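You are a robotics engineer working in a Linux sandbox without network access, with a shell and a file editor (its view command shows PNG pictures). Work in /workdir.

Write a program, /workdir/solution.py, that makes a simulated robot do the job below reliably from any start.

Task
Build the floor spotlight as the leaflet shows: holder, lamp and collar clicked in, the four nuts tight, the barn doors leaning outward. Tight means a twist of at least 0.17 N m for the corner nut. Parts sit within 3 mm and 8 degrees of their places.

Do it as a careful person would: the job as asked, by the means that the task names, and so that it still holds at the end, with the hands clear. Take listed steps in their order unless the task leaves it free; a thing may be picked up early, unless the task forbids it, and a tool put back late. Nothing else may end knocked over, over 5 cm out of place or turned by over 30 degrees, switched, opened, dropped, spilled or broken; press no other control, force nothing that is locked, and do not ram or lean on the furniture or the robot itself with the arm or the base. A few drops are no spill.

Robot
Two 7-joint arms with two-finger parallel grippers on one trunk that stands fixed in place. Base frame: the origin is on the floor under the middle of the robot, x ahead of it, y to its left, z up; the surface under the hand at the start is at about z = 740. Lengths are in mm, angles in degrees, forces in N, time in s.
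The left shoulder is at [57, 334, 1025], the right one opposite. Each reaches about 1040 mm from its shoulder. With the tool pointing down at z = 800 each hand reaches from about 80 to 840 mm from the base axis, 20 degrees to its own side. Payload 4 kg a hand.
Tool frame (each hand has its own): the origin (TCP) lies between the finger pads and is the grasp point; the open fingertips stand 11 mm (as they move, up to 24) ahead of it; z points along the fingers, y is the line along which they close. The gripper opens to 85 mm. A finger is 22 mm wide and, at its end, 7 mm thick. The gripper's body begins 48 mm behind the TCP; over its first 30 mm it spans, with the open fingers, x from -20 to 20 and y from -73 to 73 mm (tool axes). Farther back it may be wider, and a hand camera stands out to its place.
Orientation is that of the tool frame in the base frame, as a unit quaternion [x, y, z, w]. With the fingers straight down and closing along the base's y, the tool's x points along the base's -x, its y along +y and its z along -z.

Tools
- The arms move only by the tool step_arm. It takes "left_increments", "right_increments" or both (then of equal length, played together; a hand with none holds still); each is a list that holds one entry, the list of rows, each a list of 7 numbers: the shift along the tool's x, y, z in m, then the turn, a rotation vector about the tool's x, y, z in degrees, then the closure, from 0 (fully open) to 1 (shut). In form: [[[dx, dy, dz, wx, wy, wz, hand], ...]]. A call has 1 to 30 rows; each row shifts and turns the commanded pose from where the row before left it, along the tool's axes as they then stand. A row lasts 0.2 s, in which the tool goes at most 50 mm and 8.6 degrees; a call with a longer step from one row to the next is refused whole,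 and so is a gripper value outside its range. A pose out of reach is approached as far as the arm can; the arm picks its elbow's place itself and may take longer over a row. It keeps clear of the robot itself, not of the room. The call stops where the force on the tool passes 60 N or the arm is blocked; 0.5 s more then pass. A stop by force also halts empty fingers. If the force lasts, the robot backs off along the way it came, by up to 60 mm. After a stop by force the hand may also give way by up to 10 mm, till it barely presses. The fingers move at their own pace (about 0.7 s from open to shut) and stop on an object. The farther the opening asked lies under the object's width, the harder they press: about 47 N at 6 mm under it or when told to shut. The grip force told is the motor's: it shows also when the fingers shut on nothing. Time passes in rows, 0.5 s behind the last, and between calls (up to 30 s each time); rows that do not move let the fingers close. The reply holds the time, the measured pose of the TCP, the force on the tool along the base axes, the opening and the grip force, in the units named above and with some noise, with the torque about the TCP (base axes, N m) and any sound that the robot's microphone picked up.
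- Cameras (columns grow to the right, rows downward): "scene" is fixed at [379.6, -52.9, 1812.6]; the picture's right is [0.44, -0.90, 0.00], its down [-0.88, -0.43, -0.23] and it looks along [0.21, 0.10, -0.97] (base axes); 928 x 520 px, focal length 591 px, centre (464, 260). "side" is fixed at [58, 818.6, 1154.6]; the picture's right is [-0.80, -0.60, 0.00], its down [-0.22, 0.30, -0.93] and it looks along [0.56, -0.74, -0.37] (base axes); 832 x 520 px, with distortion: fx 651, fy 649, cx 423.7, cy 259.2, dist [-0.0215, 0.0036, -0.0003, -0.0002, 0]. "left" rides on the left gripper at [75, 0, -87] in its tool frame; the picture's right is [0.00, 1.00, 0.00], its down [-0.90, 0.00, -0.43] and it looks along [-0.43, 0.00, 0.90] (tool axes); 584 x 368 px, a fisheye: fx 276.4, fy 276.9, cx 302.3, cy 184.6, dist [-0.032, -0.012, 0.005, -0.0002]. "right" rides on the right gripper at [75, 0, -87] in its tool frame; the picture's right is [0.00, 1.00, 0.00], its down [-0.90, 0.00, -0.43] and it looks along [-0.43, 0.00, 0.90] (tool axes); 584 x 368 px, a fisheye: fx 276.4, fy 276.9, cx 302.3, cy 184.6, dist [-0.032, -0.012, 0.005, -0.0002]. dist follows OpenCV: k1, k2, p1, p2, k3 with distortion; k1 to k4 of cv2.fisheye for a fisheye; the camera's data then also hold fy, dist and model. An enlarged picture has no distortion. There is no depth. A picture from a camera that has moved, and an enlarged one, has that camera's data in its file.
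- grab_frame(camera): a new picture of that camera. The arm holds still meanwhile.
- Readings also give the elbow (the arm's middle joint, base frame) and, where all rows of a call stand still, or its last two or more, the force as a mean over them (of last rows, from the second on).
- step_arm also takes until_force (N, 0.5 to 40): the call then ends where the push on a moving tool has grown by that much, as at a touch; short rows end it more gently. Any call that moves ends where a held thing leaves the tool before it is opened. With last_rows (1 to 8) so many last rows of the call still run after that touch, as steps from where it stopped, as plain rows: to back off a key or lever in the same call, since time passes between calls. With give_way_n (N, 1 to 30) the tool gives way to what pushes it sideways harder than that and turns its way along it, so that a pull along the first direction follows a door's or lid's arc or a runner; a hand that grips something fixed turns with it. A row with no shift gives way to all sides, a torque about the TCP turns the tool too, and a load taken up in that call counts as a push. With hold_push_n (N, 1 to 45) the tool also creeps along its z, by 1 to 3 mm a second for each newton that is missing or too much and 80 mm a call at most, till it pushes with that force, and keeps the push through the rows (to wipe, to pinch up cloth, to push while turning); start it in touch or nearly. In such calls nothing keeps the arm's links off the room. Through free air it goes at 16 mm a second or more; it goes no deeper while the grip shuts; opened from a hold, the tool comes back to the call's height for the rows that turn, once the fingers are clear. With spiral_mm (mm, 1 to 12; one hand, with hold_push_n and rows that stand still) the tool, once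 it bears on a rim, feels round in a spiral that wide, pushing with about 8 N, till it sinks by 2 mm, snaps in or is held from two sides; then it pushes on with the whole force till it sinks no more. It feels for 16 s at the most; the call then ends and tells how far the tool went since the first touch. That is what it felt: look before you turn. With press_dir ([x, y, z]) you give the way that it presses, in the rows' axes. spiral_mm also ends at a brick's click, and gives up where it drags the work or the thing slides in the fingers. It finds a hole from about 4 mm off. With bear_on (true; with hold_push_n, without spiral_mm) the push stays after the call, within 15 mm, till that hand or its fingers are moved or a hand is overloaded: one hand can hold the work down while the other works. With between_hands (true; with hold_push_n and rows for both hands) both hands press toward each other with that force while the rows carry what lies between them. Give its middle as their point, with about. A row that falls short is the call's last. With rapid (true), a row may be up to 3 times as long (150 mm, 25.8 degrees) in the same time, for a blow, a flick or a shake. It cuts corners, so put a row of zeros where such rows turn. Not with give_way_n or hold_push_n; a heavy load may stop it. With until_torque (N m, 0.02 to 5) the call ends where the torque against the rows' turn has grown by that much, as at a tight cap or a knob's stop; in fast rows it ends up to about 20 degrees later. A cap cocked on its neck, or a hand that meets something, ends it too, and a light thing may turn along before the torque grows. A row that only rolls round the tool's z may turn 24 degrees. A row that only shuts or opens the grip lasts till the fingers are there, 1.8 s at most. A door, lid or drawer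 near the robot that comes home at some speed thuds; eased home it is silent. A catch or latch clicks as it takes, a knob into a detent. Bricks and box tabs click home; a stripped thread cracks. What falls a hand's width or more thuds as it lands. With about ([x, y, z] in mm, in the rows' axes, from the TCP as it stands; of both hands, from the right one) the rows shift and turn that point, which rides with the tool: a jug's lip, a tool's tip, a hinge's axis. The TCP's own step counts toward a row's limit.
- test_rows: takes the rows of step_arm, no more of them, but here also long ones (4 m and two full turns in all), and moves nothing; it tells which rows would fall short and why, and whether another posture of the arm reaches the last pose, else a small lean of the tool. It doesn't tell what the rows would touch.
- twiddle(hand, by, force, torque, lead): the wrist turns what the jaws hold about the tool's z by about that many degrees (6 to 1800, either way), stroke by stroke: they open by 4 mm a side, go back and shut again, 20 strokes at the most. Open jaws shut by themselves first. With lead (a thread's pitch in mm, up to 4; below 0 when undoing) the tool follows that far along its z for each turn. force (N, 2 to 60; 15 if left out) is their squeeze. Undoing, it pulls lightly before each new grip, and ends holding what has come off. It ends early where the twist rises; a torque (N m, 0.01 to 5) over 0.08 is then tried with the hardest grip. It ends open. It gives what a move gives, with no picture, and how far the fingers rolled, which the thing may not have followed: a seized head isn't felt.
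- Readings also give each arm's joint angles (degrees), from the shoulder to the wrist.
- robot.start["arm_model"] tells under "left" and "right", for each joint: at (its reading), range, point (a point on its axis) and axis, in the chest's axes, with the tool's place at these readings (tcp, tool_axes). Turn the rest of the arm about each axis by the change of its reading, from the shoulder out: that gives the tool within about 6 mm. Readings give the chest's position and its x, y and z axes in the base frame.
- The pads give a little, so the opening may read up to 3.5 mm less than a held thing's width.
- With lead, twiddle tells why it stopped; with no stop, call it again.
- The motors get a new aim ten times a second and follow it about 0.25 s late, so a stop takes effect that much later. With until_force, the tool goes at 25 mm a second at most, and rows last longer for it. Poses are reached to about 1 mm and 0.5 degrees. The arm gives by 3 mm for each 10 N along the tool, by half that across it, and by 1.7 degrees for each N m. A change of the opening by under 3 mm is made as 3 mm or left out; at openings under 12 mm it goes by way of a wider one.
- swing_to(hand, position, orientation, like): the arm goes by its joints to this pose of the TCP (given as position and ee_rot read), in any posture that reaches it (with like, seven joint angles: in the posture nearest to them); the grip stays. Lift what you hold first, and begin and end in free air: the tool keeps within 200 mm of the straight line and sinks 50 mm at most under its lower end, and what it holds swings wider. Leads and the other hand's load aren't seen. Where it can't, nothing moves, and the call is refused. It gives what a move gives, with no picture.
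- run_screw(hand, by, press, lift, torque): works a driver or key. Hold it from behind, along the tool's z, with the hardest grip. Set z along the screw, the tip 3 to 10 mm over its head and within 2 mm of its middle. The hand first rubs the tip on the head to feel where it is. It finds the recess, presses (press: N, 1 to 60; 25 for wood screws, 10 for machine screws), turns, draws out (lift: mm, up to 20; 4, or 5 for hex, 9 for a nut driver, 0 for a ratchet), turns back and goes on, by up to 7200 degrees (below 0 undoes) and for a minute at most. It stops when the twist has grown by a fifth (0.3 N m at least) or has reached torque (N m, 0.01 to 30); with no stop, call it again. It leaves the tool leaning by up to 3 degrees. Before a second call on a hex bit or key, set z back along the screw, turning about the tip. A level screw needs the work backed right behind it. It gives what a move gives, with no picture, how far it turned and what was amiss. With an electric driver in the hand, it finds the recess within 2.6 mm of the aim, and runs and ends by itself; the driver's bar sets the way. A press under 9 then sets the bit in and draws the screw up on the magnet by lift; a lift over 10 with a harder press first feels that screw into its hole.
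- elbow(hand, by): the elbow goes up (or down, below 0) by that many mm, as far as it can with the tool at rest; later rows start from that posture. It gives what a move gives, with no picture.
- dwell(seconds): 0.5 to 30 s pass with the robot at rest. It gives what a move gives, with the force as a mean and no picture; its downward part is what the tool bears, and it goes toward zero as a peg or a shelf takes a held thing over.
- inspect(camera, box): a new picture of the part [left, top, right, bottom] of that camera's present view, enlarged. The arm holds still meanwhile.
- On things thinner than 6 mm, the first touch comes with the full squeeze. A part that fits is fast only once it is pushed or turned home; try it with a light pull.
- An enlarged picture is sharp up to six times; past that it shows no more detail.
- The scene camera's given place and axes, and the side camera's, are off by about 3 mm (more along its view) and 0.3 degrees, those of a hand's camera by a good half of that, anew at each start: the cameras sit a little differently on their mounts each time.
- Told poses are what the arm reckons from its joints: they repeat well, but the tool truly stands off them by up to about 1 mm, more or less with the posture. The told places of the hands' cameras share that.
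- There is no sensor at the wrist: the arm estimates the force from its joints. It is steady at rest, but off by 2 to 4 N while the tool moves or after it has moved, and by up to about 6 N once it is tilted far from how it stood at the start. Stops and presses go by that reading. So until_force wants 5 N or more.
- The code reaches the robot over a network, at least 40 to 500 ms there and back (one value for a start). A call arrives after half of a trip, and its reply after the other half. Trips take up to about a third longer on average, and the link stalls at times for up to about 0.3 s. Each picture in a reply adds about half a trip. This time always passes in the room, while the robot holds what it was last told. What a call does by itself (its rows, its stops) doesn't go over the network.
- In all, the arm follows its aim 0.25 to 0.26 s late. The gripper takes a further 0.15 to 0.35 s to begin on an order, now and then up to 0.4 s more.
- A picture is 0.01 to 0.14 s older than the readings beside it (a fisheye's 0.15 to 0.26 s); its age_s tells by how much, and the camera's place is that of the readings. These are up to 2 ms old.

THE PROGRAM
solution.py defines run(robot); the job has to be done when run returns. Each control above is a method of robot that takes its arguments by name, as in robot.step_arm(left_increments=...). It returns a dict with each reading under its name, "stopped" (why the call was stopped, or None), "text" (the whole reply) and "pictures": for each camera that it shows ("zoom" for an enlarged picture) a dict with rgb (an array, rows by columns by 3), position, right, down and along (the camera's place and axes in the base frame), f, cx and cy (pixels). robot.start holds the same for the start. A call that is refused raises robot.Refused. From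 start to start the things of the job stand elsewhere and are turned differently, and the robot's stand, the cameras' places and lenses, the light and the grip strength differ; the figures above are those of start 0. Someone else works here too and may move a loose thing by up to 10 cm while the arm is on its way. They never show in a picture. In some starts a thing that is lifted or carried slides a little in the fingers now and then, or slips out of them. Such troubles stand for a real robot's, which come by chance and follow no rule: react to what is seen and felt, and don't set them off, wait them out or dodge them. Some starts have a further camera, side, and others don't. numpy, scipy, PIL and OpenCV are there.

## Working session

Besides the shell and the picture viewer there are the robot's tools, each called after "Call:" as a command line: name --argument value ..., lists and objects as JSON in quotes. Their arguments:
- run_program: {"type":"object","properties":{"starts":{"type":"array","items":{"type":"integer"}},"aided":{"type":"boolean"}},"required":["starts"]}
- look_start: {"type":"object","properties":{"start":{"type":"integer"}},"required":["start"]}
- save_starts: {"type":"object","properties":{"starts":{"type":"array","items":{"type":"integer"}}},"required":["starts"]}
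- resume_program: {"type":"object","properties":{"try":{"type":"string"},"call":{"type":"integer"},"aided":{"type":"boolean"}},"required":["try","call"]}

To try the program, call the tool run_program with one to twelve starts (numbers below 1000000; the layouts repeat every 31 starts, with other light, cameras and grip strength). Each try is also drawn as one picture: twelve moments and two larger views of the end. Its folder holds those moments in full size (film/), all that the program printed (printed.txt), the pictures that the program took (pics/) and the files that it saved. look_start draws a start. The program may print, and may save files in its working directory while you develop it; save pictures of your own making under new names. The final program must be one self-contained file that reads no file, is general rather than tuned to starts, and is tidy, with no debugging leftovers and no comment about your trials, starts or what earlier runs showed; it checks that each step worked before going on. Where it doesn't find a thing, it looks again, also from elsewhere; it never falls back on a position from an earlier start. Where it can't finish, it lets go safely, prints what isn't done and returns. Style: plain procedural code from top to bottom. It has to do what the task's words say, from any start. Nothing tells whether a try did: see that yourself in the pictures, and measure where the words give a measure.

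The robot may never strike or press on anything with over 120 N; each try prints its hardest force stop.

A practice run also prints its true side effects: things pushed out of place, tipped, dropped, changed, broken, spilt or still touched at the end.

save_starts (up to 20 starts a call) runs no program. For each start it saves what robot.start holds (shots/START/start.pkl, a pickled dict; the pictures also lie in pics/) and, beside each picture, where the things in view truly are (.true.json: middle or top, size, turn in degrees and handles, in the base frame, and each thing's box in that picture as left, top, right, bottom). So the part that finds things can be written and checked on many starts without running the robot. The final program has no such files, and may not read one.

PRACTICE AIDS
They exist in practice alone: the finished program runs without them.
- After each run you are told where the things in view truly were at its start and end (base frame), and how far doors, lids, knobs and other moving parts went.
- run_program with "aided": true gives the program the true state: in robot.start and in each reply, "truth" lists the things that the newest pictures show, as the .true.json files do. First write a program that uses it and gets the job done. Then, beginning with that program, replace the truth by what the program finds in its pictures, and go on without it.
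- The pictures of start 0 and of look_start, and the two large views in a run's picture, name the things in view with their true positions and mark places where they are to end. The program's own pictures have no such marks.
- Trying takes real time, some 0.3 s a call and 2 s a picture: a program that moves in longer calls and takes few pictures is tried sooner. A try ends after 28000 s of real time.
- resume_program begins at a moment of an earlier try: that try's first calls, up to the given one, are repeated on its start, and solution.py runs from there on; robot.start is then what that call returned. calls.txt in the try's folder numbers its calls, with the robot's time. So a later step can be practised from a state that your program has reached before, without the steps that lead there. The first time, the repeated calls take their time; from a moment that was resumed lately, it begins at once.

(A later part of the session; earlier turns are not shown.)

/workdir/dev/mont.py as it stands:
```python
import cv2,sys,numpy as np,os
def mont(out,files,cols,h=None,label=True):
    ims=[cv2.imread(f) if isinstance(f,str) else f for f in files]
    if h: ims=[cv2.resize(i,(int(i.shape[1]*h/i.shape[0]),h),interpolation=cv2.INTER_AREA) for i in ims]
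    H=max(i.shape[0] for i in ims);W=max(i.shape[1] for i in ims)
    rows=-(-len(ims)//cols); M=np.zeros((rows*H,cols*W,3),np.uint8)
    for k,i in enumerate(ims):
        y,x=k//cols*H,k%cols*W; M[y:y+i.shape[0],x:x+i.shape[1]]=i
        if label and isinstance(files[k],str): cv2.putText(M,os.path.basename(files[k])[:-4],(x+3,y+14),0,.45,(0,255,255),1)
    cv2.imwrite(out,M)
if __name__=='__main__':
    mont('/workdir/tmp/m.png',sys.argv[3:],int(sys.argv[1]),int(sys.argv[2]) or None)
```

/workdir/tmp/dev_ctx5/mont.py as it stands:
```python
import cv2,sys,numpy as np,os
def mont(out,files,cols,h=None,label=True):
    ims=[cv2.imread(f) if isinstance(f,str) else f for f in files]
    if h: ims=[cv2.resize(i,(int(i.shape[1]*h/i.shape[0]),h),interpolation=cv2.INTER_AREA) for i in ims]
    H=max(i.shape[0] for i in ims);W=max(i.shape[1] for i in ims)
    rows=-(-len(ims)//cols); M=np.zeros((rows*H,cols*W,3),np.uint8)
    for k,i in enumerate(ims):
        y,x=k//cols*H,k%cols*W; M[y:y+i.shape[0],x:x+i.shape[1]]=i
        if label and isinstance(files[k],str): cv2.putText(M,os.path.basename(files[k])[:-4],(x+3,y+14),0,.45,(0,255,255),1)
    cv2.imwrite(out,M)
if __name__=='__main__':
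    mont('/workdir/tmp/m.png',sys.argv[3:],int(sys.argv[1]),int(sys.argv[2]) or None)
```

```bash
cd /workdir && cat dev/p6_see.py dev/p7_move.py; cat dev/harness.py dev/lg.sh dev/ov.sh tmp/x_a.py
```

```text
# ---------------------------------------------------------------- looking from nearby

def look(hand, point, half):
    """An enlarged picture, from the hand's camera, of what lies within half (mm) of the point."""
    lens = state["lenses"][hand]
    ray = carry(inv(tool(hand) @ lens["mount"]), point)
    reach = min(lens["f"] * half / norm(ray), 150)
    middle = np.array([lens["cx"], lens["cy"]]) + lens["f"] * np.radians(angle_between(ray, Z)) * unit(ray[:2])
    middle = np.clip(middle, reach + 1, np.subtract(lens["rgb"].shape[1::-1], reach + 1))
    call("dwell", seconds=0.5)
    reply = call("inspect", camera=hand, box=np.r_[middle - reach, middle + reach].tolist())
    return as_picture(reply["pictures"]["zoom"], state["correction"][hand])


def in_view(hand, point):
    return angle_between(carry(inv(tool(hand) @ state["lenses"][hand]["mount"]), point), Z) < 25


def pads_at(width):
    tip = tip_of(width)
    side = [(11, tip - 37.5), (11, tip - 4.65), (9.65, tip - 1.35), (6.35, tip)]
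    outline = side + [(-x, z) for x, z in side[::-1]]
    pad = prism(outline, width / 2, width / 2 + 1.55) + prism(outline, width / 2 + 1.55, width / 2 + 6.62)
    return shape_of(round_about(moved(turn_x(90), pad), 2), 1)


def calibrate(hand):
    """Learns from the finger pads how the hand's camera sits on its mount. Returns how well they showed."""
    scores = []
    for width, play in ((85, 3), (45, 0.5)):
        width = set_grip(hand, width)
        picture = look(hand, tool(hand)[:3, 3], 25 + 0.4 * width)
        pads, score = max((fit(pads_at(width), tool(hand) @ shift(x, y), [picture], (play, play, play, 0.1, 0.1, 0.1),
                               widths=(play / 2, 0.7, 0.4, 0.25), prior=tool(hand))
                           for x, y in ((0, 0), (play, 0), (-play, 0), (0, play), (0, -play))), key=lambda item: item[1])
        state["correction"][hand] = state["correction"][hand] @ inv(picture["pose"]) @ tool(hand) @ inv(pads) @ picture["pose"]
        scores.append(score)
    return min(scores)


def hand_solid(hand):
    width = float(reading(hand, "grip_width"))
    faces = [face for corners in hand_boxes(width, width)[:4] for face in box(*corners.T.ravel())]
    return shape_of(round_about(faces, 2), 50), tool(hand)


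def blockers_of(thing):
    """What may hide the thing: the hands and the things about it."""
    hands = [hand_solid(hand) for hand in HANDS if norm(tool(hand)[:3, 3] - centre_of(thing)) < 300]
    return hands + solids(centre_of(thing), radius_of(SHAPES[thing["kind"]]) + 40, [thing])


def likely_poses(shape, pose, picture, blockers, axes, reach, swivel):
    """The poses that best suit the picture's edges, the shape being shifted along the first two axes and turned about the third."""
    chosen = visible_edges(shape, pose, picture, blockers, 260)
    if len(chosen) < 10:
        return []
    pivot, step = carry(pose, middle_of(shape)), max(1.2, reach / 14)
    scale = min(1.0, 2 * norm(pivot - picture["pose"][:3, 3]) / picture["f"] / step)
    image = cv2.resize(picture["image"], None, fx=scale, fy=scale, interpolation=cv2.INTER_AREA)
    stack = stacked(edge_layers(image), image[:0, :, 0], 3).reshape(8, *image.shape[:2])
    steps = np.arange(-int(reach / step), int(reach / step) + 1) * step
    shifts, found = np.array([(a, b) for a in steps for b in steps]) @ axes[:, :2].T, []
    for angle in np.linspace(-swivel, swivel, 2 * int(np.radians(swivel) * radius_of(shape) / step + 0.7) + 1) if swivel else (0,):
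        turned = nudged(pose, pivot, np.r_[0, 0, 0, axes[:, 2] * angle])
        points = carry(turned, shape["points"][chosen])
        along = project(picture, points + shape["tangents"][chosen] @ turned[:3, :3].T) - project(picture, points)
        layers = np.round(np.arctan2(along[:, 0], -along[:, 1]) * 8 / np.pi).astype(int) % 8
        pixels = np.clip((project(picture, points + shifts[:, None]) + 0.5) * scale, 0, np.subtract(image.shape[1::-1], 1)).astype(int)
        scores = stack[layers, pixels[..., 1], pixels[..., 0]].mean(1)
        found += [(scores[index], shift(*shifts[index]) @ turned) for index in np.argsort(-scores)[:12]]
    kept = []
    for _, candidate in sorted(found, key=lambda item: -item[0]):
        if len(kept) < 3 and all(rows_between(candidate, other, 2.5 * step) > 1 for other in kept):
            kept.append(candidate)
    return kept


def facing(thing, eye):
    """How squarely the eye sees the face of a flat part: 0 from its edge, 1 from the front. 1 for other parts."""
    return abs(unit(centre_of(thing) - eye) @ thing["pose"][:3, :3] @ FLAT[thing["kind"]]) if thing["kind"] in FLAT else 1.0


def locate(thing, pictures, reach, play, axes=np.eye(3), swivel=6):
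    """The pose at which the pictures show a thing that is thought to be within reach (mm), and the share of its edges found.
    A flat part seen from its edge is not shifted in its plane."""
    shape, blockers, pose = SHAPES[thing["kind"]], blockers_of(thing), thing["pose"]
    picture = max(pictures, key=lambda picture: facing(thing, picture["pose"][:3, 3]))
    if facing(thing, picture["pose"][:3, 3]) < 0.22:
        normal = FLAT[thing["kind"]]
        return fit(shape, pose, pictures, (0.02, 0.02, 2, 0.5, 0.5, 0.02), blockers, axes=pose[:3, :3] @ np.c_[X, np.cross(normal, X), normal])
    swivel = 0 if KINDS[thing["kind"]]["round"] and abs(pose[:3, 2] @ axes[:, 2]) > 0.95 else swivel
    starts = [pose] + (likely_poses(shape, pose, picture, blockers, axes, reach, swivel) if reach else [])
    widths = (max(1, reach / 14), 0.6, 0.3)
    fits = [fit(shape, start, pictures, play, blockers, (1.8,) * (len(pictures) > 1) + widths, axes, pose if reach < 10 else None) for start in starts]
    return max(fits, key=lambda item: item[1] - 0.04 * norm(item[0][:3, 3] - pose[:3, 3]) / max(reach, 1))


def move_chassis(pose):
    """Sets the chassis, and all that is built on it, to the pose."""
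    change = pose @ inv(state["chassis"]["pose"])
    for thing in state["things"]:
        if "seat" in thing:
            thing["pose"] = change @ thing["pose"]


def lettering(picture, pose):
    """Above 0 if the picture shows letters on the front of a chassis at that pose, below 0 if it shows none."""
    rows = carry(pose, [[(x, -y, 8.2) for x in range(-24, 25)] for y in (59.5, 61, 62.5)])
    pixels, seen = project(picture, rows), np.ones(rows.shape[:2], bool)
    for shape, other in solids(pose[:3, 3], 100):
        seen &= ~hidden(carry(inv(other), picture["pose"][:3, 3]), carry(inv(other), rows.reshape(-1, 3)), shape).reshape(seen.shape)
    seen &= (np.abs(pixels / picture["image"].shape[1::-1] - 0.5) < 0.5).all(2)
    steps = np.abs(np.diff(np.log(sample(picture["image"], pixels).mean(2) + 10)))[seen[:, 1:] & seen[:, :-1]]
    return np.median(steps) - 0.03 if len(steps) > 60 else 0.0


def scene_tiles():
    size = np.array(state["lenses"]["scene"]["rgb"].shape[1::-1])
    boxes = [np.r_[corner, corner + 0.34 * size] for corner in size * [(x, y) for y in (0, 0.33, 0.66) for x in (0, 0.33, 0.66)]]
    return [as_picture(call("inspect", camera="scene", box=np.minimum(part, np.r_[size, size]).tolist())["pictures"]["zoom"])
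            for part in boxes]


# ---------------------------------------------------------------- moving through free air

class Trouble(Exception):
    """An action did not go as planned."""


def held_by(hand):
    return state["hold"] if state["hold"] and state["hold"]["hand"] == hand else None


def arm_points(hand):
    """Points on a hand and its forearm."""
    forearm = np.linspace(carry(tool(hand), -WRIST_TO_TCP * Z), reading(hand, "elbow"), 8)
    return np.vstack([carry(tool(hand), hand_points(hand_boxes(0, 85), 4)), *(forearm + 55 * way for way in (X, Y, Z, -X, -Y, -Z))])


def raised(hand, pose, height):
    """The pose lifted to the height, and drawn toward the shoulder as far as the reach demands."""
    inward = unit((state["shoulder"][hand] - pose[:3, 3]) * (1, 1, 0))
    poses = np.array([shift(*(inward * pull + Z * max(0, height - pose[2, 3]))) @ pose for pull in range(0, 200, 15)])
    reached = np.isfinite(strain(hand, poses))
    return poses[reached.argmax()] if reached.any() else None


def hazard(hand, path, points):
    """By how much the hand and its load lack room along the path. They may have less near its ends."""
    width, hold = float(reading(hand, "grip_width")), held_by(hand)
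    boxes = hand_boxes(width, width)
    if hold:
        load = carry(inv(hold["grip"]["frame"]), SHAPES[hold["thing"]["kind"]]["points"])
        load = np.vstack([load, load * (1, -1, 1)])
        boxes = np.vstack([boxes, np.float32([(load.min(0), load.max(0))])])
    corners, tall = hand_points(boxes, 2), points[points[:, 2] > TABLE + 60]
    gaps = np.array([min(room(pose, boxes, points), carry(pose, corners)[:, 2].min() - TABLE - 25, arm_room(hand, pose, tall)) for pose in path])
    gone = np.cumsum([0] + [46 * rows_between(a, b) for a, b in zip(path, path[1:])])
    wanted = np.minimum(20, np.minimum(gaps[0] - 1 + gone / 5, gaps[-1] - 1 + (gone[-1] - gone) / 5))
    return float((np.clip(wanted - gaps, 0, None) ** 2).sum())


def ways_between(hand, start, goal):
    """Ever higher ways from the start to the goal."""
    if rows_between(start, goal) < 4:
        yield straight(start, goal, 25)
    for height in range(int(min(start[2, 3], goal[2, 3])), 1150, 30):
        for back in (0, 80):
            first, last = (raised(hand, pose @ shift(z=-back), height) for pose in (start, goal))
            if first is not None and last is not None:
                yield straight(start, first, 30) + [first] + arc(hand, first, last) + [last] + straight(last, goal, 30)
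    yield arc(hand, start, goal)


def travel(hand, goal):
    """Takes the hand to the goal by the lowest way that is clear of the things and of the other arm."""
    start, without = state["aim"][hand], [state["hold"]["thing"]] if held_by(hand) else []
    points = np.float32(np.vstack([obstacles(start[:3, 3], without), obstacles(goal[:3, 3], without), arm_points(other_than(hand))]))
    least, best = np.inf, None
    for path in ways_between(hand, start, goal):
        lack = hazard(hand, [start] + path, points)
        if lack < least - 4:
            least, best = lack, path
        if least < 4:
            break
    if follow(hand, best)["stopped"]:
        raise Trouble("the arm was stopped on its way")
    if rows_between(tool(hand), goal, 15) > 1:
        swing(hand, goal)
    if rows_between(tool(hand), goal, 2) > 1:
        line(hand, goal)
    carry_along()


def carry_along():
    if state["hold"]:
        state["hold"]["thing"]["pose"] = tool(state["hold"]["hand"]) @ inv(state["hold"]["grip"]["frame"])


def park(hand):
    """Takes the arm out of the scene camera's view and out of the other arm's way."""
    pose = shift(197, 706 * SIDE[hand], 960) @ turn_z(180 + 70 * SIDE[hand]) @ DOWN
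    if rows_between(tool(hand), pose) > 1:
        travel(hand, pose)
        call("elbow", hand=hand, by=200)
        state["aim"][hand] = tool(hand)


def viewpoint(hand, pose, back=100):
    """A pose from which the hand sees what it is to grip at the given one."""
    for distance in range(back, 20, -15):
        view = raised(hand, pose @ shift(z=-distance), TABLE + 95)
        if view is not None:
            return view
    return pose @ shift(z=-30)


def vantage(point, distance):
    """The hand that best sees the point from above, and two poses, side by side, from which to look."""
    points, options = obstacles(point), []
    for hand in HANDS:
        outward = shift(*point) @ turn_z(heading(point - state["shoulder"][hand]))
        for lean in range(-10, 61, 10):
            for spin in (180, 135, 225):
                poses = np.array([outward @ turn_y(-lean) @ turn_x(roll) @ turn_z(spin) @ DOWN @ shift(z=-distance) for roll in (-14, 14)])
                crowded = any(room(pose, hand_boxes(0, 85), points) < 20 or arm_room(hand, pose, points) < 10 for pose in poses)
                options.append((strain(hand, poses).max() + abs(lean - 10) / 20 + abs(spin - 180) / 200 + 99 * crowded, hand, poses))
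    return min(options, key=lambda option: option[0])[1:]


def witness_poses(hand, thing, drop):
    """Two poses from which the free hand sees the part in the other hand from different sides, leaving that room to go down by drop."""
    centre, blockers, arm = centre_of(thing), blockers_of(thing), arm_points(other_than(hand))
    points = np.float32(np.vstack([obstacles(centre, [thing]), arm, arm - Z * drop / 2, arm - Z * drop]))
    marks = carry(thing["pose"], SHAPES[thing["kind"]]["skin"][:24])
    poses = np.array([shift(*centre) @ turn_z(yaw) @ turn_y(-lean) @ turn_z(spin) @ DOWN @ shift(z=-distance) for yaw in range(0, 360, 15)
                      for lean in (50, 65, 80) for spin in (180, 135, 225) for distance in (170, 240)])
    views = []
    for pose, cost in zip(poses, strain(hand, poses)):
        if cost < 1 and room(pose, hand_boxes(0, 85) * np.float32((1.15, 1.15, 1)), points) > 24 and arm_room(hand, pose, points) > 40:
            eye = (pose @ state["lenses"][hand]["mount"])[:3, 3]
            unseen = np.any([hidden(carry(inv(other), eye), carry(inv(other), marks), shape) for shape, other in blockers], 0).mean()
            cost += 4 * unseen + 8 * max(0, 0.45 - facing(thing, eye)) + norm(eye - centre) / 250 + SIDE[hand] * pose[1, 2] / 2
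            views.append((cost, unit(eye - centre), pose))
    if not views:
        return []
    costs, rays, poses = map(np.array, zip(*views))
    joints = joints_for(hand, poses)
    pairs = costs[:, None] + costs + 1 / (norm(np.cross(rays[:, None], rays)) + 0.02) + norm(joints[:, None] - joints) / 120
    return [poses[index] for index in sorted(np.unravel_index(pairs.argmin(), pairs.shape), key=lambda index: -costs[index])]


def relieve(hand):
    """Raises the hand till it no longer presses down."""
    for _ in range(4):
        if reading(hand, "ft_force")[2] > 4:
            line(hand, shift(z=0.6 * reading(hand, "ft_force")[2]) @ state["aim"][hand])


# ======== development harness
import pickle, time, os, traceback, re
np.set_printoptions(precision=2, suppress=True, linewidth=220)
H = {"calls": 0, "t0": time.time(), "n": 0}
LOG = open("log.txt", "a", buffering=1)
def say(*a): print(*a, file=LOG)
def f3(v): return "[" + " ".join("%.1f" % x for x in np.ravel(v)) + "]"
_call = call
def call(control, **a):
    try: r = _call(control, **a)
    except state["robot"].Refused as e:
        say("  !! REFUSED", control, e); H["refused"] = H.get("refused", 0) + 1
        if H["refused"] > 2: raise KeyboardInterrupt
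        raise
    H["calls"] += 1
    if r.get("truth"): H["truth"] = r["truth"]
    special = {k: v for k, v in a.items() if not k.endswith("increments") and k not in ("box", "press_dir")}
    if control == "step_arm": h = "left" if "left_increments" in a else "right"
    else: h = a.get("hand")
    if control in ("twiddle", "swing_to") or control == "step_arm" and (special or r["stopped"]) or re.search("heard", r["text"]):
        text = " | ".join(l for l in r["text"].split("\n") if l.strip() and not re.match(r"(time|left_|right_|chest|truth|\w+ joints allow)", l))[:600]
        say("   #%d t%.0f" % (H["calls"], r["time"]), control, special, *( (f3(r[h + "_position"]), "F", f3(r[h + "_ft_force"]), "w", r[h + "_grip_width"]) if h else ()), text)
    return r
def overlay(thing, pose, picture, blockers, name):
    im = np.clip(picture["image"][..., ::-1] / 255, 0, 1) ** 0.7 * 255; im = np.ascontiguousarray(im.astype(np.uint8)); sh = SHAPES[thing["kind"]]
    for u in project(picture, carry(pose, sh["points"][visible_edges(sh, pose, picture, blockers, 500)])): cv2.circle(im, (int(u[0] * 16), int(u[1] * 16)), 10, (0, 0, 255), -1, cv2.LINE_AA, 4)
    return im
_locate = locate
def locate(thing, pictures, reach, play, *a, **k):
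    t0 = time.time(); pose, score = _locate(thing, pictures, reach, play, *a, **k); H["n"] += 1
    m = middle_of(SHAPES[thing["kind"]]); name = "o%04d_%03d.jpg" % (H["calls"], H["n"])
    say("   locate", thing["kind"], "%.2f" % score, "at", f3(carry(pose, m)), "moved", f3(carry(pose, m) - centre_of(thing)), f3(turn_vector(pose @ inv(thing["pose"]))), name, "%.1fs" % (time.time() - t0))
    near = [x for x in H.get("truth", []) if thing["kind"].split()[-1] in x["name"] and "centre" in x]
    if near and thing["kind"] != "chassis":
        x = min(near, key=lambda x: norm(x["centre"] - carry(pose, m))); say("        truth off", f3(x["centre"] - carry(pose, m)), "tilt", x.get("tilt"), "mine %.0f" % angle_between(pose[:3, 2], Z), "yaw", x.get("yaw"), "mine %.0f" % heading(pose[:3, 0]))
    cv2.imwrite(name, np.hstack([overlay(thing, pose, picture, blockers_of(thing), name) for picture in pictures]), [1, 85])
    return pose, score
def describe(way):
    t = way["pose"] @ way["grip"]["frame"] if "pose" in way else np.eye(4)
    return "%s lean%.0f w%.0f gap%.0f gc%.1f" % (way["hand"], angle_between(t[:3, 2], -Z), way["grip"]["width"], way.get("gap", 0), way["grip"]["cost"])
_plan_for = plan_for
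def plan_for(*a, **k):
    t0 = time.time(); plan, thing = _plan_for(*a, **k)
    say("  plan %.1f" % plan["cost"], *[key + ":" + describe(plan[key]) for key in ("first", "last", "down") if key in plan], "taken w%.0f" % plan["taken"]["width"] if "taken" in plan else "", "%.1fs" % (time.time() - t0))
    return plan, thing
_hazard = hazard
def hazard(*a):
    H.setdefault("haz", []).append(_hazard(*a)); return H["haz"][-1]
_travel = travel
def travel(hand, goal, *a, **k):
    H["haz"] = []; t0 = state["readings"]["time"]; _travel(hand, goal, *a, **k); t = tool(hand)
    say("   travel", hand, f3(goal[:3, 3]), "ways", len(H["haz"]), "lack %.0f" % min(H["haz"]), "err", f3(t[:3, 3] - goal[:3, 3]), f3(turn_vector(t @ inv(goal))), "q3 %.0f" % reading(hand, "joint angles")[2], "%.0fs" % (state["readings"]["time"] - t0))
_set_grip = set_grip
def set_grip(hand, width):
    w = _set_grip(hand, width)
    if width == 0: say("   shut", hand, w, "F", f3(reading(hand, "ft_force")))
    return w
_line = line
def line(hand, pose, *a, **k):
    r = _line(hand, pose, *a, **k); t = tool(hand)
    say("     line", hand, "err", f3(t[:3, 3] - pose[:3, 3]), f3(turn_vector(t @ inv(pose)))); return r
def traced(name):
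    f = globals()[name]
    def g(*a, **k):
        say("  >", name, "#%d t%.0f real%.0f" % (H["calls"], state.get("readings", {}).get("time", 0), time.time() - H["t0"]))
        try: return f(*a, **k)
        except Trouble as e: say("  !!", name, e); raise
    globals()[name] = g
for name in TRACED:
    if name in globals(): traced(name)
_advance = advance
def advance(step, *a, **k):
    pickle.dump({k: v for k, v in state.items() if k not in ("robot", "grips")}, open("ck%04d.pkl" % H["calls"], "wb"))
    n = [s is step for s in state["steps"]].index(True); say("STEP", n, step["kind"], "#%d" % H["calls"])
    if STOP is not None and n >= STOP or state["troubles"] > globals().get("MOST", 9) or time.time() - H["t0"] > globals().get("LIMIT", 9e9): raise KeyboardInterrupt
    return _advance(step, *a, **k)
_begin = begin
def begin(robot):
    if RESUME:
        state.update(pickle.load(open(RESUME, "rb")), robot=robot, grips={}); H["calls"] = int(RESUME[-8:-4])
        state["readings"].update(robot.start)
        if "steps" not in state:
            for t in state["things"]:
                if "seat" not in t: t["survey"] = 1
            state.update(clicks=2, troubles=0, steps=[{**step, "clicks": sum(bool(o["push"]) for o in STEPS[:i + 1]) * bool(step["push"]), "done": i < 9} for i, step in enumerate(STEPS)])
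        for mine, step in zip(state["steps"], STEPS): mine.update(step)
    else: _begin(robot)
    only = globals().get("ONLY", {}).get(int(os.getcwd().split("start")[-1]))
    if only:
        for i, s in enumerate(state["steps"]):
            s["done"] = s["done"] or i not in only
            if s["push"]: s["clicks"] = state["clicks"] + sum(bool(o["push"]) and not o["done"] for o in state["steps"][:i + 1])
_run = run
def run(robot):
    try: _run(robot)
    except KeyboardInterrupt: pass
    except Exception: traceback.print_exc(file=LOG); print(traceback.format_exc()[-500:])
    print("calls", H["calls"], "sim %.0f" % state["readings"]["time"], "real %.0f" % (time.time() - H["t0"]), "cpu %.0f" % time.process_time(), "steps", sum(s["done"] for s in state["steps"]))
#!/bin/bash
# lg.sh run from-call to-call [width]: log excerpt without line records
awk -v a=$2 -v b=$3 '{ if (match($0,/#[0-9]+/)) n=substr($0,RSTART+1,RLENGTH-1)+0; if (n>=a && n<=b) print }' /workdir/runs/$1/log.txt | grep -v "${5:-^     line}" | sed -e 's/  */ /g' -e "s/'//g" | cut -c1-${4:-190}
#!/bin/bash
# ov.sh rundir cols height numbers...
d=$1; c=$2; h=$3; shift 3; f=""
for n in "$@"; do f="$f $(ls /workdir/runs/$d/o*_$(printf %03d $n).jpg)"; done
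python3 /workdir/dev/mont.py $c $h $f
ONLY={8:[0,1,2,4],19:[8,14,18],10:[8,9],21:[4,6,5],24:[8,14,18,17],5:[8,9],0:[8,13,14,15],9:[8,14,17,18]}
MOST=3; LIMIT=800
```

```bash
cd /workdir && grep -n "STEP\|!!" runs/026_start24/log.txt | head -30; dev/lg.sh 026_start24 40 110 200 | head -70
```

```text
5:STEP 8 mount #26
11:STEP 8 mount #30
24:STEP 8 mount #40
70:  !! put_home the mount will not go in
72:STEP 8 mount #81
124:  !! put_home the mount will not go in
126:STEP 8 mount #132
186:  !! put_home the mount will not go in
188:STEP 8 mount #193
194:STEP 8 mount #197
207:STEP 8 mount #207
259:  !! put_home the mount will not go in
261:STEP 8 mount #258
STEP 8 mount #40
 plan 0.0 last:right lean0 w58 gap17 gc0.4 0.0s
 > put_home #40 t55 real81
 travel right [613.3 -39.2 919.9] ways 2 lack 0 err [1.0 1.1 -1.3] [-0.1 0.1 -0.4] q3 -14 4s
 locate mount 0.78 at [611.2 -37.4 897.0] moved [-0.3 0.2 0.4] [-0.1 -0.1 0.1] o0043_004.jpg 0.1s
 truth off [0.8 -1.6 0.0] tilt 1 mine 1 yaw -10.0 mine 170
 locate chassis 0.55 at [668.2 -43.2 806.3] moved [-1.0 0.5 0.2] [0.1 0.1 0.2] o0045_005.jpg 0.2s
 #47 t64 step_arm {until_force: 10} [677.2 -49.6 920.5] F [2.0 1.4 0.0] w 58.0 
 locate studs 0.22 at [673.5 -48.5 863.3] moved [-0.2 0.4 0.0] [0.0 0.0 0.0] o0049_006.jpg 0.0s
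 locate mount 0.78 at [674.4 -49.0 898.5] moved [0.3 -0.0 -0.3] [0.0 0.2 0.0] o0049_007.jpg 0.0s
 truth off [0.6 -2.0 -0.5] tilt 0 mine 0 yaw -10.0 mine 171
 > feel_in #49 t65 real100
 #51 t68 step_arm {until_force: 8} [676.6 -49.7 906.7] F [0.9 1.0 1.3] w 58.0 
 #53 t71 step_arm {until_force: 6} [676.4 -49.9 901.1] F [-0.4 -1.9 0.3] w 58.0 stopped in row 8 (right hand): the force on the tool changed by as much as was asked; the commanded pose now lies on the
 #55 t74 step_arm {until_force: 6} [676.2 -48.7 901.2] F [0.1 -0.2 1.2] w 58.0 stopped in row 8 (right hand): the force on the tool changed by as much as was asked; the commanded pose now lies on the 
 #57 t77 step_arm {until_force: 6} [676.5 -50.3 901.2] F [-1.5 1.5 2.1] w 58.0 stopped in row 8 (right hand): the force on the tool changed by as much as was asked; the commanded pose now lies on the 
 #59 t80 step_arm {until_force: 6} [676.8 -48.9 901.0] F [1.8 0.3 1.0] w 58.0 stopped in row 7 (right hand): the force on the tool changed by as much as was asked; the commanded pose now lies on the r
 #61 t83 step_arm {until_force: 6} [676.1 -49.8 901.2] F [0.3 1.2 0.2] w 58.0 stopped in row 7 (right hand): the force on the tool changed by as much as was asked; the commanded pose now lies on the r
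 #63 t86 step_arm {until_force: 6} [677.0 -50.2 901.1] F [1.2 0.8 0.4] w 58.0 stopped in row 6 (right hand): the force on the tool changed by as much as was asked; the commanded pose now lies on the r
 #65 t89 step_arm {until_force: 6} [676.6 -48.3 901.0] F [2.3 -0.2 0.4] w 58.0 stopped in row 7 (right hand): the force on the tool changed by as much as was asked; the commanded pose now lies on the 
 #67 t92 step_arm {until_force: 6} [675.5 -50.7 901.1] F [1.2 0.9 1.1] w 58.0 stopped in row 7 (right hand): the force on the tool changed by as much as was asked; the commanded pose now lies on the r
 #69 t95 step_arm {until_force: 6} [677.8 -48.9 901.1] F [1.7 1.2 -0.6] w 58.0 stopped in row 7 (right hand): the force on the tool changed by as much as was asked; the commanded pose now lies on the 
 #71 t98 step_arm {until_force: 6} [675.1 -49.0 901.0] F [2.4 0.1 0.1] w 58.0 stopped in row 8 (right hand): the force on the tool changed by as much as was asked; the commanded pose now lies on the r
 #73 t101 step_arm {until_force: 6} [677.5 -51.0 901.2] F [2.1 -1.7 0.2] w 58.0 stopped in row 6 (right hand): the force on the tool changed by as much as was asked; the commanded pose now lies on the
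 #75 t104 step_arm {until_force: 6} [677.0 -48.3 900.9] F [1.0 0.1 -0.5] w 58.0 stopped in row 7 (right hand): the force on the tool changed by as much as was asked; the commanded pose now lies on the
 #77 t107 step_arm {until_force: 6} [674.7 -50.2 900.9] F [1.7 -0.1 -0.4] w 58.0 stopped in row 7 (right hand): the force on the tool changed by as much as was asked; the commanded pose now lies on th
 #79 t110 step_arm {until_force: 6} [678.2 -50.2 900.9] F [0.3 -1.7 -0.2] w 58.0 stopped in row 7 (right hand): the force on the tool changed by as much as was asked; the commanded pose now lies on th
 !! put_home the mount will not go in
 > recover #80 t111 real171
STEP 8 mount #81
 plan 0.0 last:right lean0 w58 gap17 gc0.4 0.0s
 > put_home #81 t114 real174
 travel right [612.3 -39.1 920.1] ways 2 lack 1 err [-0.7 -0.1 0.0] [0.2 -0.1 -0.3] q3 -12 2s
 locate mount 0.80 at [609.0 -38.5 898.2] moved [0.1 -0.1 0.1] [0.2 0.3 0.3] o0084_008.jpg 0.1s
 truth off [1.0 -1.5 -0.2] tilt 0 mine 0 yaw -10.0 mine 170
 locate chassis 0.59 at [668.3 -43.2 806.2] moved [0.1 -0.1 -0.0] [0.1 0.1 0.0] o0086_009.jpg 0.2s
 #88 t121 step_arm {until_force: 10} [677.1 -49.5 919.6] F [0.9 1.2 -2.4] w 58.0 
 > call_witness #88 t121 real188
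 travel left [631.0 112.8 927.4] ways 1 lack 0 err [0.5 0.6 0.9] [0.3 0.0 -0.2] q3 -89 8s
 locate chassis 0.70 at [668.7 -44.9 806.9] moved [0.4 -1.6 0.7] [-0.0 0.0 -0.1] o0093_010.jpg 0.2s
 locate studs 0.23 at [673.1 -51.5 864.0] moved [-1.2 -0.8 0.1] [0.0 0.0 1.2] o0095_011.jpg 0.1s
 travel left [590.6 96.1 927.4] ways 1 lack 0 err [0.4 0.2 0.6] [0.0 -0.2 -0.2] q3 -65 4s
 locate studs 0.31 at [674.7 -49.3 862.8] moved [0.4 1.3 -1.1] [0.0 0.0 0.1] o0098_012.jpg 0.1s
 locate studs 0.00 at [673.6 -50.4 864.1] moved [-0.7 0.2 0.2] [0.0 -0.0 0.0] o0100_013.jpg 0.0s
 locate mount 0.74 at [674.7 -49.5 899.1] moved [0.3 -0.7 1.0] [0.1 -0.0 -0.1] o0100_014.jpg 0.1s
 truth off [0.3 -1.5 -1.1] tilt 0 mine 0 yaw -10.0 mine 170
 > feel_in #100 t140 real218
 #102 t143 step_arm {until_force: 8} [677.2 -50.5 906.1] F [-0.8 0.2 -1.0] w 58.0 
 #104 t146 step_arm {until_force: 6} [677.0 -49.9 901.0] F [-1.4 -0.3 -0.4] w 58.0 stopped in row 6 (right hand): the force on the tool changed by as much as was asked; the commanded pose now lies on 
 #106 t148 step_arm {until_force: 6} [676.6 -50.1 900.9] F [1.0 -0.3 -1.1] w 58.0 stopped in row 6 (right hand): the force on the tool changed by as much as was asked; the commanded pose now lies on t
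 #108 t151 step_arm {until_force: 6} [676.6 -52.1 901.1] F [1.2 0.8 1.0] w 58.0 stopped in row 6 (right hand): the force on the tool changed by as much as was asked; the commanded pose now lies on the
 #110 t154 step_arm {until_force: 6} [677.7 -49.5 901.0] F [1.2 0.9 1.5] w 58.0 stopped in row 6 (right hand): the force on the tool changed by as much as was asked; the commanded pose now lies on the
```

```bash
cd /workdir && dev/lg.sh 026_start8 26 140 150 | sed -e 's/step_arm {until_force: 6}//' -e 's/(right hand).*//' -e 's/(left hand).*//' | head -90
```

```text
STEP 0 holder #27
 plan 1.5 first:left lean0 w24 gap10 gc0.4 last:left lean0 w24 gap6 gc0.4 1.3s
 travel left [562.8 137.3 868.1] ways 1 lack 0 err [-0.9 -1.1 -0.0] [0.3 -0.2 -0.0] q3 -37 5s
 > refine #29 t47 real66
 locate holder 0.79 at [565.1 139.0 752.4] moved [2.6 1.8 0.4] [0.1 -0.0 0.4] o0031_001.jpg 0.0s
 truth off [-0.1 -1.0 -0.4] tilt 0 mine 0 yaw 130.0 mine 0
STEP 0 holder #31
 plan -1.5 first:left lean0 w24 gap10 gc0.4 last:left lean0 w24 gap6 gc0.4 0.5s
 > pick_up #31 t48 real69
 travel left [565.2 139.0 798.5] ways 1 lack 0 err [-0.6 -1.1 -0.1] [0.1 -0.1 -0.1] q3 -34 1s
 locate holder 0.78 at [565.2 139.0 752.4] moved [0.0 0.0 0.0] [0.1 -0.1 -0.0] o0035_002.jpg 0.0s
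 truth off [-0.2 -1.0 -0.4] tilt 0 mine 0 yaw 130.0 mine 150
 #37 t55 step_arm {until_force: 8} [565.5 139.3 768.4] F [1.6 0.6 1.4] w 32.3 
 shut left 23.9 F [1.4 0.6 1.5]
 locate holder 0.60 at [565.5 139.7 792.7] moved [0.2 0.5 -0.3] [0.0 0.1 -0.0] o0041_003.jpg 0.1s
 truth off [-0.5 -0.7 -0.7] tilt 0 mine 0 yaw 130.0 mine 150
STEP 0 holder #41
 plan 0.0 last:left lean0 w24 gap6 gc0.4 0.0s
 > put_home #41 t59 real86
 travel left [702.1 118.7 918.9] ways 2 lack 0 err [0.2 -0.2 -0.3] [-0.1 0.1 -0.4] q3 -23 4s
 locate holder 0.74 at [702.0 118.6 902.5] moved [-0.3 -0.5 -0.0] [0.3 -0.3 -0.0] o0044_004.jpg 0.0s
 truth off [0.0 -0.6 -0.5] tilt 0 mine 0 yaw 178.0 mine -162
 locate chassis 0.56 at [701.6 119.5 805.5] moved [-0.6 0.2 -0.3] [0.3 -0.2 0.2] o0046_005.jpg 0.1s
 #48 t71 step_arm {until_force: 10} [701.4 118.3 826.8] F [0.7 0.0 1.1] w 23.9 
 locate chassis 0.65 at [701.6 119.5 805.3] moved [0.0 -0.0 -0.3] [0.1 -0.0 -0.0] o0050_006.jpg 0.1s
 locate holder 0.68 at [701.1 118.8 810.6] moved [-0.1 -0.0 0.0] [-0.1 0.0 0.0] o0050_007.jpg 0.0s
 truth off [-0.1 -0.8 0.4] tilt 0 mine 0 yaw 179.0 mine -161
 > feel_in #50 t72 real113
 #52 t74 step_arm {until_force: 8} [702.1 118.6 813.7] F [0.9 -1.4 1.8] w 23.9 
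 #54 t78  [703.3 118.7 808.1] F [1.5 -0.1 2.8] w 23.9 stopped in row 7 
 #56 t80  [702.1 118.6 807.9] F [1.1 -0.8 1.8] w 23.9 stopped in row 7 
 #58 t83  [701.8 118.1 807.7] F [1.6 -1.3 0.3] w 23.9 stopped in row 8 
 #60 t86  [702.9 119.7 808.6] F [4.1 -1.1 1.0] w 23.9 stopped in row 5 
 #62 t89  [701.8 118.4 807.8] F [2.2 -0.2 0.6] w 23.9 stopped in row 9 
 #64 t92  [703.1 118.4 808.3] F [1.7 -1.3 0.3] w 23.9 stopped in row 7 
 #66 t94  [701.7 119.4 808.0] F [2.0 0.1 2.1] w 23.9 stopped in row 6 
 #68 t97  [701.9 117.7 808.1] F [2.5 -1.2 0.8] w 23.9 stopped in row 7 
 #70 t100  [703.5 119.4 808.6] F [0.2 -1.1 -0.2] w 23.9 stopped in row 6 
 #72 t102  [700.6 118.8 808.4] F [2.0 -1.2 0.7] w 23.9 stopped in row 5 
 #74 t105  [702.6 117.4 808.7] F [2.1 0.0 0.5] w 23.9 stopped in row 5 
 #76 t107  [702.8 120.0 808.3] F [1.8 -1.6 -0.3] w 23.9 stopped in row 6 
 #78 t110  [701.0 118.1 808.3] F [1.0 0.0 1.4] w 23.9 stopped in row 6 
 #80 t113  [703.5 118.6 808.7] F [1.7 0.0 -0.4] w 23.9 stopped in row 7 
 !! put_home the holder will not go in
 > recover #81 t116 real202
STEP 0 holder #82
 plan 0.0 last:left lean0 w24 gap6 gc0.4 0.0s
 > put_home #82 t119 real205
 travel left [702.1 118.7 919.2] ways 1 lack 0 err [0.5 0.2 -0.0] [0.1 -0.2 -0.3] q3 -21 1s
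 locate holder 0.73 at [702.0 119.6 902.2] moved [-0.1 -0.2 -0.1] [0.2 -0.0 -0.0] o0085_008.jpg 0.0s
 truth off [-0.0 -0.6 -0.2] tilt 0 mine 0 yaw 179.0 mine -161
 locate chassis 0.57 at [701.7 119.8 805.5] moved [0.1 0.3 0.3] [0.1 -0.1 -0.0] o0087_009.jpg 0.1s
 #89 t128 step_arm {until_force: 10} [701.9 118.8 828.1] F [0.4 0.7 0.6] w 23.9 
 > call_witness #89 t128 real223
 travel right [617.8 -25.3 841.0] ways 3 lack 0 err [0.3 0.2 0.2] [-0.2 -0.1 -0.2] q3 -30 8s
 locate chassis 0.66 at [702.6 118.7 806.6] moved [0.9 -1.1 1.1] [0.1 0.0 0.1] o0094_010.jpg 0.1s
 locate chassis 0.72 at [702.3 118.4 806.9] moved [-0.3 -0.3 0.3] [-0.0 0.0 -0.1] o0096_011.jpg 0.1s
 travel right [568.1 42.6 883.3] ways 1 lack 0 err [0.6 -0.9 0.5] [0.0 -0.2 0.1] q3 -15 3s
 locate chassis 0.76 at [702.1 118.5 806.8] moved [-0.2 0.1 -0.1] [-0.0 -0.0 -0.0] o0099_012.jpg 0.1s
 locate chassis 0.67 at [701.6 119.2 805.2] moved [-0.7 0.8 -1.7] [-0.0 -0.0 0.0] o0101_013.jpg 0.1s
 locate holder 0.79 at [702.0 118.3 812.5] moved [0.5 -1.4 1.3] [-0.3 -0.1 0.4] o0101_014.jpg 0.1s
 truth off [-0.0 0.7 -0.5] tilt 0 mine 0 yaw 179.0 mine -161
 > feel_in #101 t145 real263
 #103 t148 step_arm {until_force: 8} [701.7 119.0 813.8] F [3.4 -1.6 1.4] w 23.9 
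 #105 t151  [703.0 118.5 807.9] F [2.2 0.1 1.7] w 23.9 stopped in row 9 
 #107 t154  [702.3 119.1 807.9] F [2.0 -1.2 2.1] w 23.9 stopped in row 7 
 #109 t156  [702.2 117.9 807.9] F [1.5 -0.2 0.7] w 23.9 stopped in row 6 
 #111 t159  [702.6 119.4 808.1] F [1.0 0.1 1.3] w 23.9 stopped in row 7 
 #113 t162  [701.8 118.8 808.0] F [0.6 -0.3 -0.1] w 23.9 stopped in row 7 
 #115 t165  [702.9 118.0 808.2] F [2.6 0.4 -0.3] w 23.9 stopped in row 8 
 #117 t168  [702.3 119.4 807.4] F [2.8 2.5 -0.6] w 23.9 stopped in row 9 
 #119 t171  [702.3 118.0 807.8] F [2.5 -1.6 1.4] w 23.9 stopped in row 8 
 #121 t174  [703.1 119.0 808.2] F [1.9 -0.7 -0.2] w 23.9 stopped in row 7 
 #123 t177  [701.4 119.4 808.0] F [1.9 -0.4 2.0] w 23.9 stopped in row 7 
 #125 t180  [703.2 118.3 808.2] F [0.9 -0.9 -0.2] w 23.9 stopped in row 7 
 #127 t182  [702.4 119.8 808.3] F [0.4 0.2 1.9] w 23.9 stopped in row 6 
 #129 t185  [701.1 118.7 808.3] F [2.1 -0.8 1.5] w 23.9 stopped in row 6 
 #131 t187  [703.7 118.2 809.0] F [1.9 -1.5 0.8] w 23.9 stopped in row 5 
 !! put_home the holder will not go in
 > recover #132 t191 real365
STEP 0 holder #133
 plan 0.0 last:left lean0 w24 gap6 gc0.4 0.0s
 travel right [197.0 -706.0 960.0] ways 1 lack 0 err [0.1 -0.4 -1.0] [0.2 0.0 0.2] q3 44 7s
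 > put_home #136 t202 real382
 travel left [702.2 118.9 919.3] ways 1 lack 0 err [-0.4 0.2 -0.1] [-0.1 0.1 0.2] q3 -20 1s
 locate holder 0.62 at [702.2 119.7 903.3] moved [0.3 1.0 -0.5] [-0.9 0.4 -0.0] o0139_015.jpg 0.1s
 truth off [-0.2 -0.7 -0.3] tilt 0 mine 1 yaw 179.0 mine -161
 locate chassis 0.57 at [702.0 119.9 806.0] moved [-0.3 1.5 -0.9] [0.0 -0.1 -0.0] o0141_016.jpg 0.2s
```

```bash
cd /workdir && ls runs | sed 's/_start.*//' | uniq -c | tr '\n' ' '; echo; for d in runs/02[0-9]_start* runs/01[0-9]_start*; do if [ -f $d/log.txt ] && grep -q "STEP 0 holder" $d/log.txt; then echo "== $d"; awk '/^STEP/{on=($2==0)} on' $d/log.txt | grep -E "spiral|snap|heard|!!" | sed -e 's/  */ /g' -e "s/'//g" | cut -c1-330 | head -4; fi; done 2>/dev/null | head -70
```

```text
      1 003       1 005       1 006       2 007       1 008       1 009      12 010      10 011       9 012       1 013       1 014       1 015       1 016       1 017       1 018       1 019       1 020       1 021       1 022       1 023      10 024      12 025       8 026 
== runs/025_start16
 #60 t128 step_arm {hold_push_n: 12, spiral_mm: 2.5} [440.3 472.6 803.8] F [-0.8 0.5 -1.7] w 23.5 the left tool went since the first touch: [0.0, 0.0, -2.2] | heard: snap | stopped in row 8 (left hand): it sank and bears again, or is held from two sides; the commanded pose is now the measured one
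== runs/025_start3
 #53 t84 step_arm {hold_push_n: 12, spiral_mm: 2.5} [516.3 361.0 804.3] F [0.1 0.1 0.5] w 23.6 the left tool went since the first touch: [0.1, 0.1, -2.1] | heard: snap | stopped in row 8 (left hand): it sank and bears again, or is held from two sides; the commanded pose is now the measured one
== runs/025_start7
 #53 t90 step_arm {hold_push_n: 12, spiral_mm: 2.5} [587.7 -31.2 806.9] F [1.0 -2.5 0.7] w 24.0 the left tool went since the first touch: [-1.5, 1.1, -1.7] | stopped in row 8 (left hand): it sank and bears again, or is held from two sides; the commanded pose is now the measured one
 #72 t124 step_arm {hold_push_n: 18.0} [592.5 -30.2 821.8] F [-1.5 -4.0 17.4] w 0.0 heard: snap
== runs/025_start8
 #206 t314 step_arm {hold_push_n: 12, spiral_mm: 2.5} [700.9 118.8 805.7] F [2.2 -1.8 2.3] w 23.9 the left tool went since the first touch: [-2.2, 0.5, -1.9] | stopped in row 8 (left hand): it sank and bears again, or is held from two sides; the commanded pose is now the measured one
 !! check_seat the holder is not in its seat
 !! put_home the holder is not in its seat
 #394 t603 step_arm {hold_push_n: 12, spiral_mm: 2.5} [700.6 118.9 805.7] F [2.3 0.2 1.5] w 23.9 the left tool went since the first touch: [-1.5, 0.4, -1.4] | stopped in row 8 (left hand): it sank and bears again, or is held from two sides; the commanded pose is now the measured one
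== runs/026_start8
 !! put_home the holder will not go in
 !! put_home the holder will not go in
 !! put_home the holder will not go in
 !! put_home the holder will not go in
== runs/013_start0
 #47 t92 step_arm {hold_push_n: 12, spiral_mm: 2.5} [623.0 107.9 809.7] F [-0.1 -0.2 0.4] w 23.6 left joints allow a turn about the tools z of: [250.0, -170.0] | the left tool went since the first touch: [-0.3, 1.0, -4.4] | heard: snap | stopped in row 8 (left hand): it sank and bears again, or is held from two sides; the comman
== runs/015_start0
 #49 t90 step_arm {hold_push_n: 12, spiral_mm: 2.5} [623.5 108.0 810.4] F [-0.9 0.9 -0.7] w 23.6 the left tool went since the first touch: [0.0, 0.1, -2.4] | heard: snap | stopped in row 8 (left hand): it sank and bears again, or is held from two sides; the commanded pose is now the measured one
```

```bash
cd /workdir && for r in 025_start16:40:62 025_start3:36:55 025_start7:36:75 025_start8:186:214; do IFS=: read d a b <<< "$r"; echo "== $d"; dev/lg.sh $d $a $b 140 | grep -E "step_arm|locate (holder|chassis)|truth" | sed -e 's/ o0.*//' -e 's/| stopped.*//' | tail -22; done; grep -i "holder\|chassis" runs/026_start8/printed.txt | head
```

```text
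== 025_start16
 #45 t96 step_arm {until_force: 8} [299.9 697.2 768.8] F [-1.3 0.1 -0.5] w 32.3 
 locate holder 0.77 at [300.2 697.9 792.3] moved [0.0 0.0 -0.7] [0.0 -0.2 0.0]
 truth off [-0.2 -0.9 -0.3] tilt 0 mine 0 yaw -89.0 mine -45
 locate chassis 0.62 at [440.0 472.0 805.9] moved [-0.1 -1.4 -0.2] [0.1 -0.1 -0.0]
 locate holder 0.77 at [439.3 473.0 897.8] moved [-0.0 -0.1 -0.1] [-0.0 -0.1 0.0]
 truth off [-0.3 0.0 0.2] tilt 0 mine 0 yaw 176.0 mine -141
 #59 t115 step_arm {until_force: 8} [440.2 472.5 806.1] F [-0.3 0.0 0.4] w 23.5 stopped in row 3 (left hand): the force on the tool changed 
 #60 t128 step_arm {hold_push_n: 12, spiral_mm: 2.5} [440.3 472.6 803.8] F [-0.8 0.5 -1.7] w 23.5 the left tool went since the first touch: 
 locate holder 0.79 at [440.2 472.2 787.7] moved [-0.3 0.1 0.3] [0.1 0.1 0.0]
 truth off [-0.2 -0.2 -0.7] tilt 0 mine 0 yaw 176.0 mine -140
 locate holder 0.79 at [440.2 472.2 787.7] moved [0.2 0.2 -0.2] [0.0 0.3 -0.0]
 truth off [-0.2 -0.2 -0.7] tilt 0 mine 0 yaw 176.0 mine -141
== 025_start3
 #37 t51 step_arm {until_force: 8} [573.2 890.0 768.3] F [0.3 0.8 -0.8] w 32.5 
 locate holder 0.64 at [576.2 893.0 792.1] moved [0.1 0.1 -0.0] [0.1 -0.0 0.0]
 truth off [1.8 -1.0 0.9] tilt 0 mine 0 yaw 127.0 mine 46
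 locate chassis 0.58 at [518.7 363.5 805.0] moved [0.5 -3.2 -0.4] [0.3 -0.1 0.0]
 locate holder 0.75 at [518.0 366.4 896.6] moved [0.1 0.1 0.0] [-0.1 0.1 0.0]
 truth off [-0.0 -1.4 -0.6] tilt 0 mine 0 yaw 120.0 mine 40
 #52 t70 step_arm {until_force: 8} [516.2 360.8 806.6] F [-1.1 0.4 0.1] w 23.6 stopped in row 3 (left hand): the force on the tool changed b
 #53 t84 step_arm {hold_push_n: 12, spiral_mm: 2.5} [516.3 361.0 804.3] F [0.1 0.1 0.5] w 23.6 the left tool went since the first touch: [0.
 locate holder 0.82 at [519.0 363.3 787.4] moved [-0.0 -0.3 0.2] [0.2 -0.1 -0.0]
 truth off [1.0 -1.3 -0.4] tilt 0 mine 0 yaw 121.0 mine 40
 locate holder 0.82 at [519.0 363.3 787.3] moved [0.4 -0.2 0.3] [0.1 0.2 -0.0]
 truth off [1.0 -1.3 -0.3] tilt 0 mine 0 yaw 121.0 mine 40
== 025_start7
 #38 t63 step_arm {until_force: 8} [784.3 103.0 769.9] F [-0.4 -0.6 -1.4] w 32.4 
 locate holder 0.70 at [788.2 102.3 791.7] moved [0.1 -0.1 0.2] [-0.1 -0.0 -0.0]
 truth off [0.8 0.7 -0.7] tilt 0 mine 0 yaw -125.0 mine -15
 locate chassis 0.51 at [592.8 -31.3 805.8] moved [0.4 0.9 -0.6] [0.1 -0.1 0.0]
 locate holder 0.72 at [593.3 -33.0 897.5] moved [-0.1 0.3 0.0] [-0.0 0.1 -0.0]
 truth off [0.7 0.0 -0.5] tilt 0 mine 0 yaw -102.0 mine 7
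 #52 t82 step_arm {until_force: 8} [589.6 -32.2 808.9] F [0.0 -1.9 -0.2] w 24.0 stopped in row 3 (left hand): the force on the tool changed 
 #53 t90 step_arm {hold_push_n: 12, spiral_mm: 2.5} [587.7 -31.2 806.9] F [1.0 -2.5 0.7] w 24.0 the left tool went since the first touch: [-
 locate holder 0.79 at [592.3 -30.8 789.4] moved [-0.0 0.2 -0.1] [-0.1 -0.1 0.1]
 truth off [0.7 -0.2 -0.4] tilt 4 mine 4 yaw -102.0 mine 7
 locate holder 0.78 at [592.3 -30.9 789.3] moved [-0.5 0.4 1.5] [-1.8 -3.0 -0.1]
 truth off [0.7 -0.1 -0.3] tilt 4 mine 3 yaw -102.0 mine 7
 locate chassis 0.75 at [592.9 -29.6 805.8] moved [0.1 1.7 0.0] [0.1 -0.1 0.1]
 locate holder 0.51 at [591.8 -29.5 785.5] moved [-1.1 0.1 0.1] [-0.0 0.0 -0.0]
 truth off [1.2 -1.5 3.5] tilt 4 mine 0 yaw -102.0 mine 7
 #69 t118 step_arm {until_force: 6} [593.1 -29.9 824.6] F [1.2 -1.9 0.2] w 0.0 stopped in row 4 (right hand): the force on the tool changed 
 #70 t120 step_arm {hold_push_n: 12.0} [592.4 -29.4 824.6] F [0.4 -5.1 12.7] w 0.0 
 #71 t122 step_arm {hold_push_n: 12.0} [592.3 -29.4 824.6] F [1.0 -4.9 11.1] w 0.0 
 #72 t124 step_arm {hold_push_n: 18.0} [592.5 -30.2 821.8] F [-1.5 -4.0 17.4] w 0.0 heard: snap
== 025_start8
 #191 t290 step_arm {until_force: 8} [565.8 138.8 768.4] F [-0.1 -0.8 1.1] w 32.3 
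 locate holder 0.62 at [565.6 139.7 792.5] moved [-0.1 0.6 -0.1] [-0.1 -0.1 -0.0]
 truth off [-0.6 -0.7 -0.5] tilt 0 mine 0 yaw 130.0 mine 150
 locate chassis 0.65 at [702.6 119.0 805.8] moved [0.3 -0.3 0.0] [0.0 -0.2 0.2]
 locate holder 0.76 at [702.4 118.8 897.2] moved [0.2 -0.2 -0.0] [0.1 -0.1 -0.0]
 truth off [-0.4 0.2 -0.2] tilt 0 mine 0 yaw 89.0 mine 109
 #205 t306 step_arm {until_force: 8} [703.0 118.2 807.8] F [0.5 0.0 2.8] w 23.9 stopped in row 3 (left hand): the force on the tool changed 
 #206 t314 step_arm {hold_push_n: 12, spiral_mm: 2.5} [700.9 118.8 805.7] F [2.2 -1.8 2.3] w 23.9 the left tool went since the first touch: 
 locate holder 0.76 at [702.0 119.2 790.1] moved [-0.1 0.2 0.3] [-0.0 -0.0 0.0]
 truth off [-1.0 -0.2 -0.1] tilt 3 mine 3 yaw 88.0 mine 108
 locate holder 0.76 at [702.0 119.3 790.0] moved [-0.6 0.3 2.2] [-0.8 -2.6 0.0]
 truth off [-1.0 -0.3 0.0] tilt 3 mine 3 yaw 88.0 mine 109
holder: the holder will not go in
holder: the holder will not go in
holder: the holder will not go in
holder: the holder will not go in
```

```bash
cd /workdir && dev/ov.sh 026_start8 1 520 14
```

```text
(no output)
```

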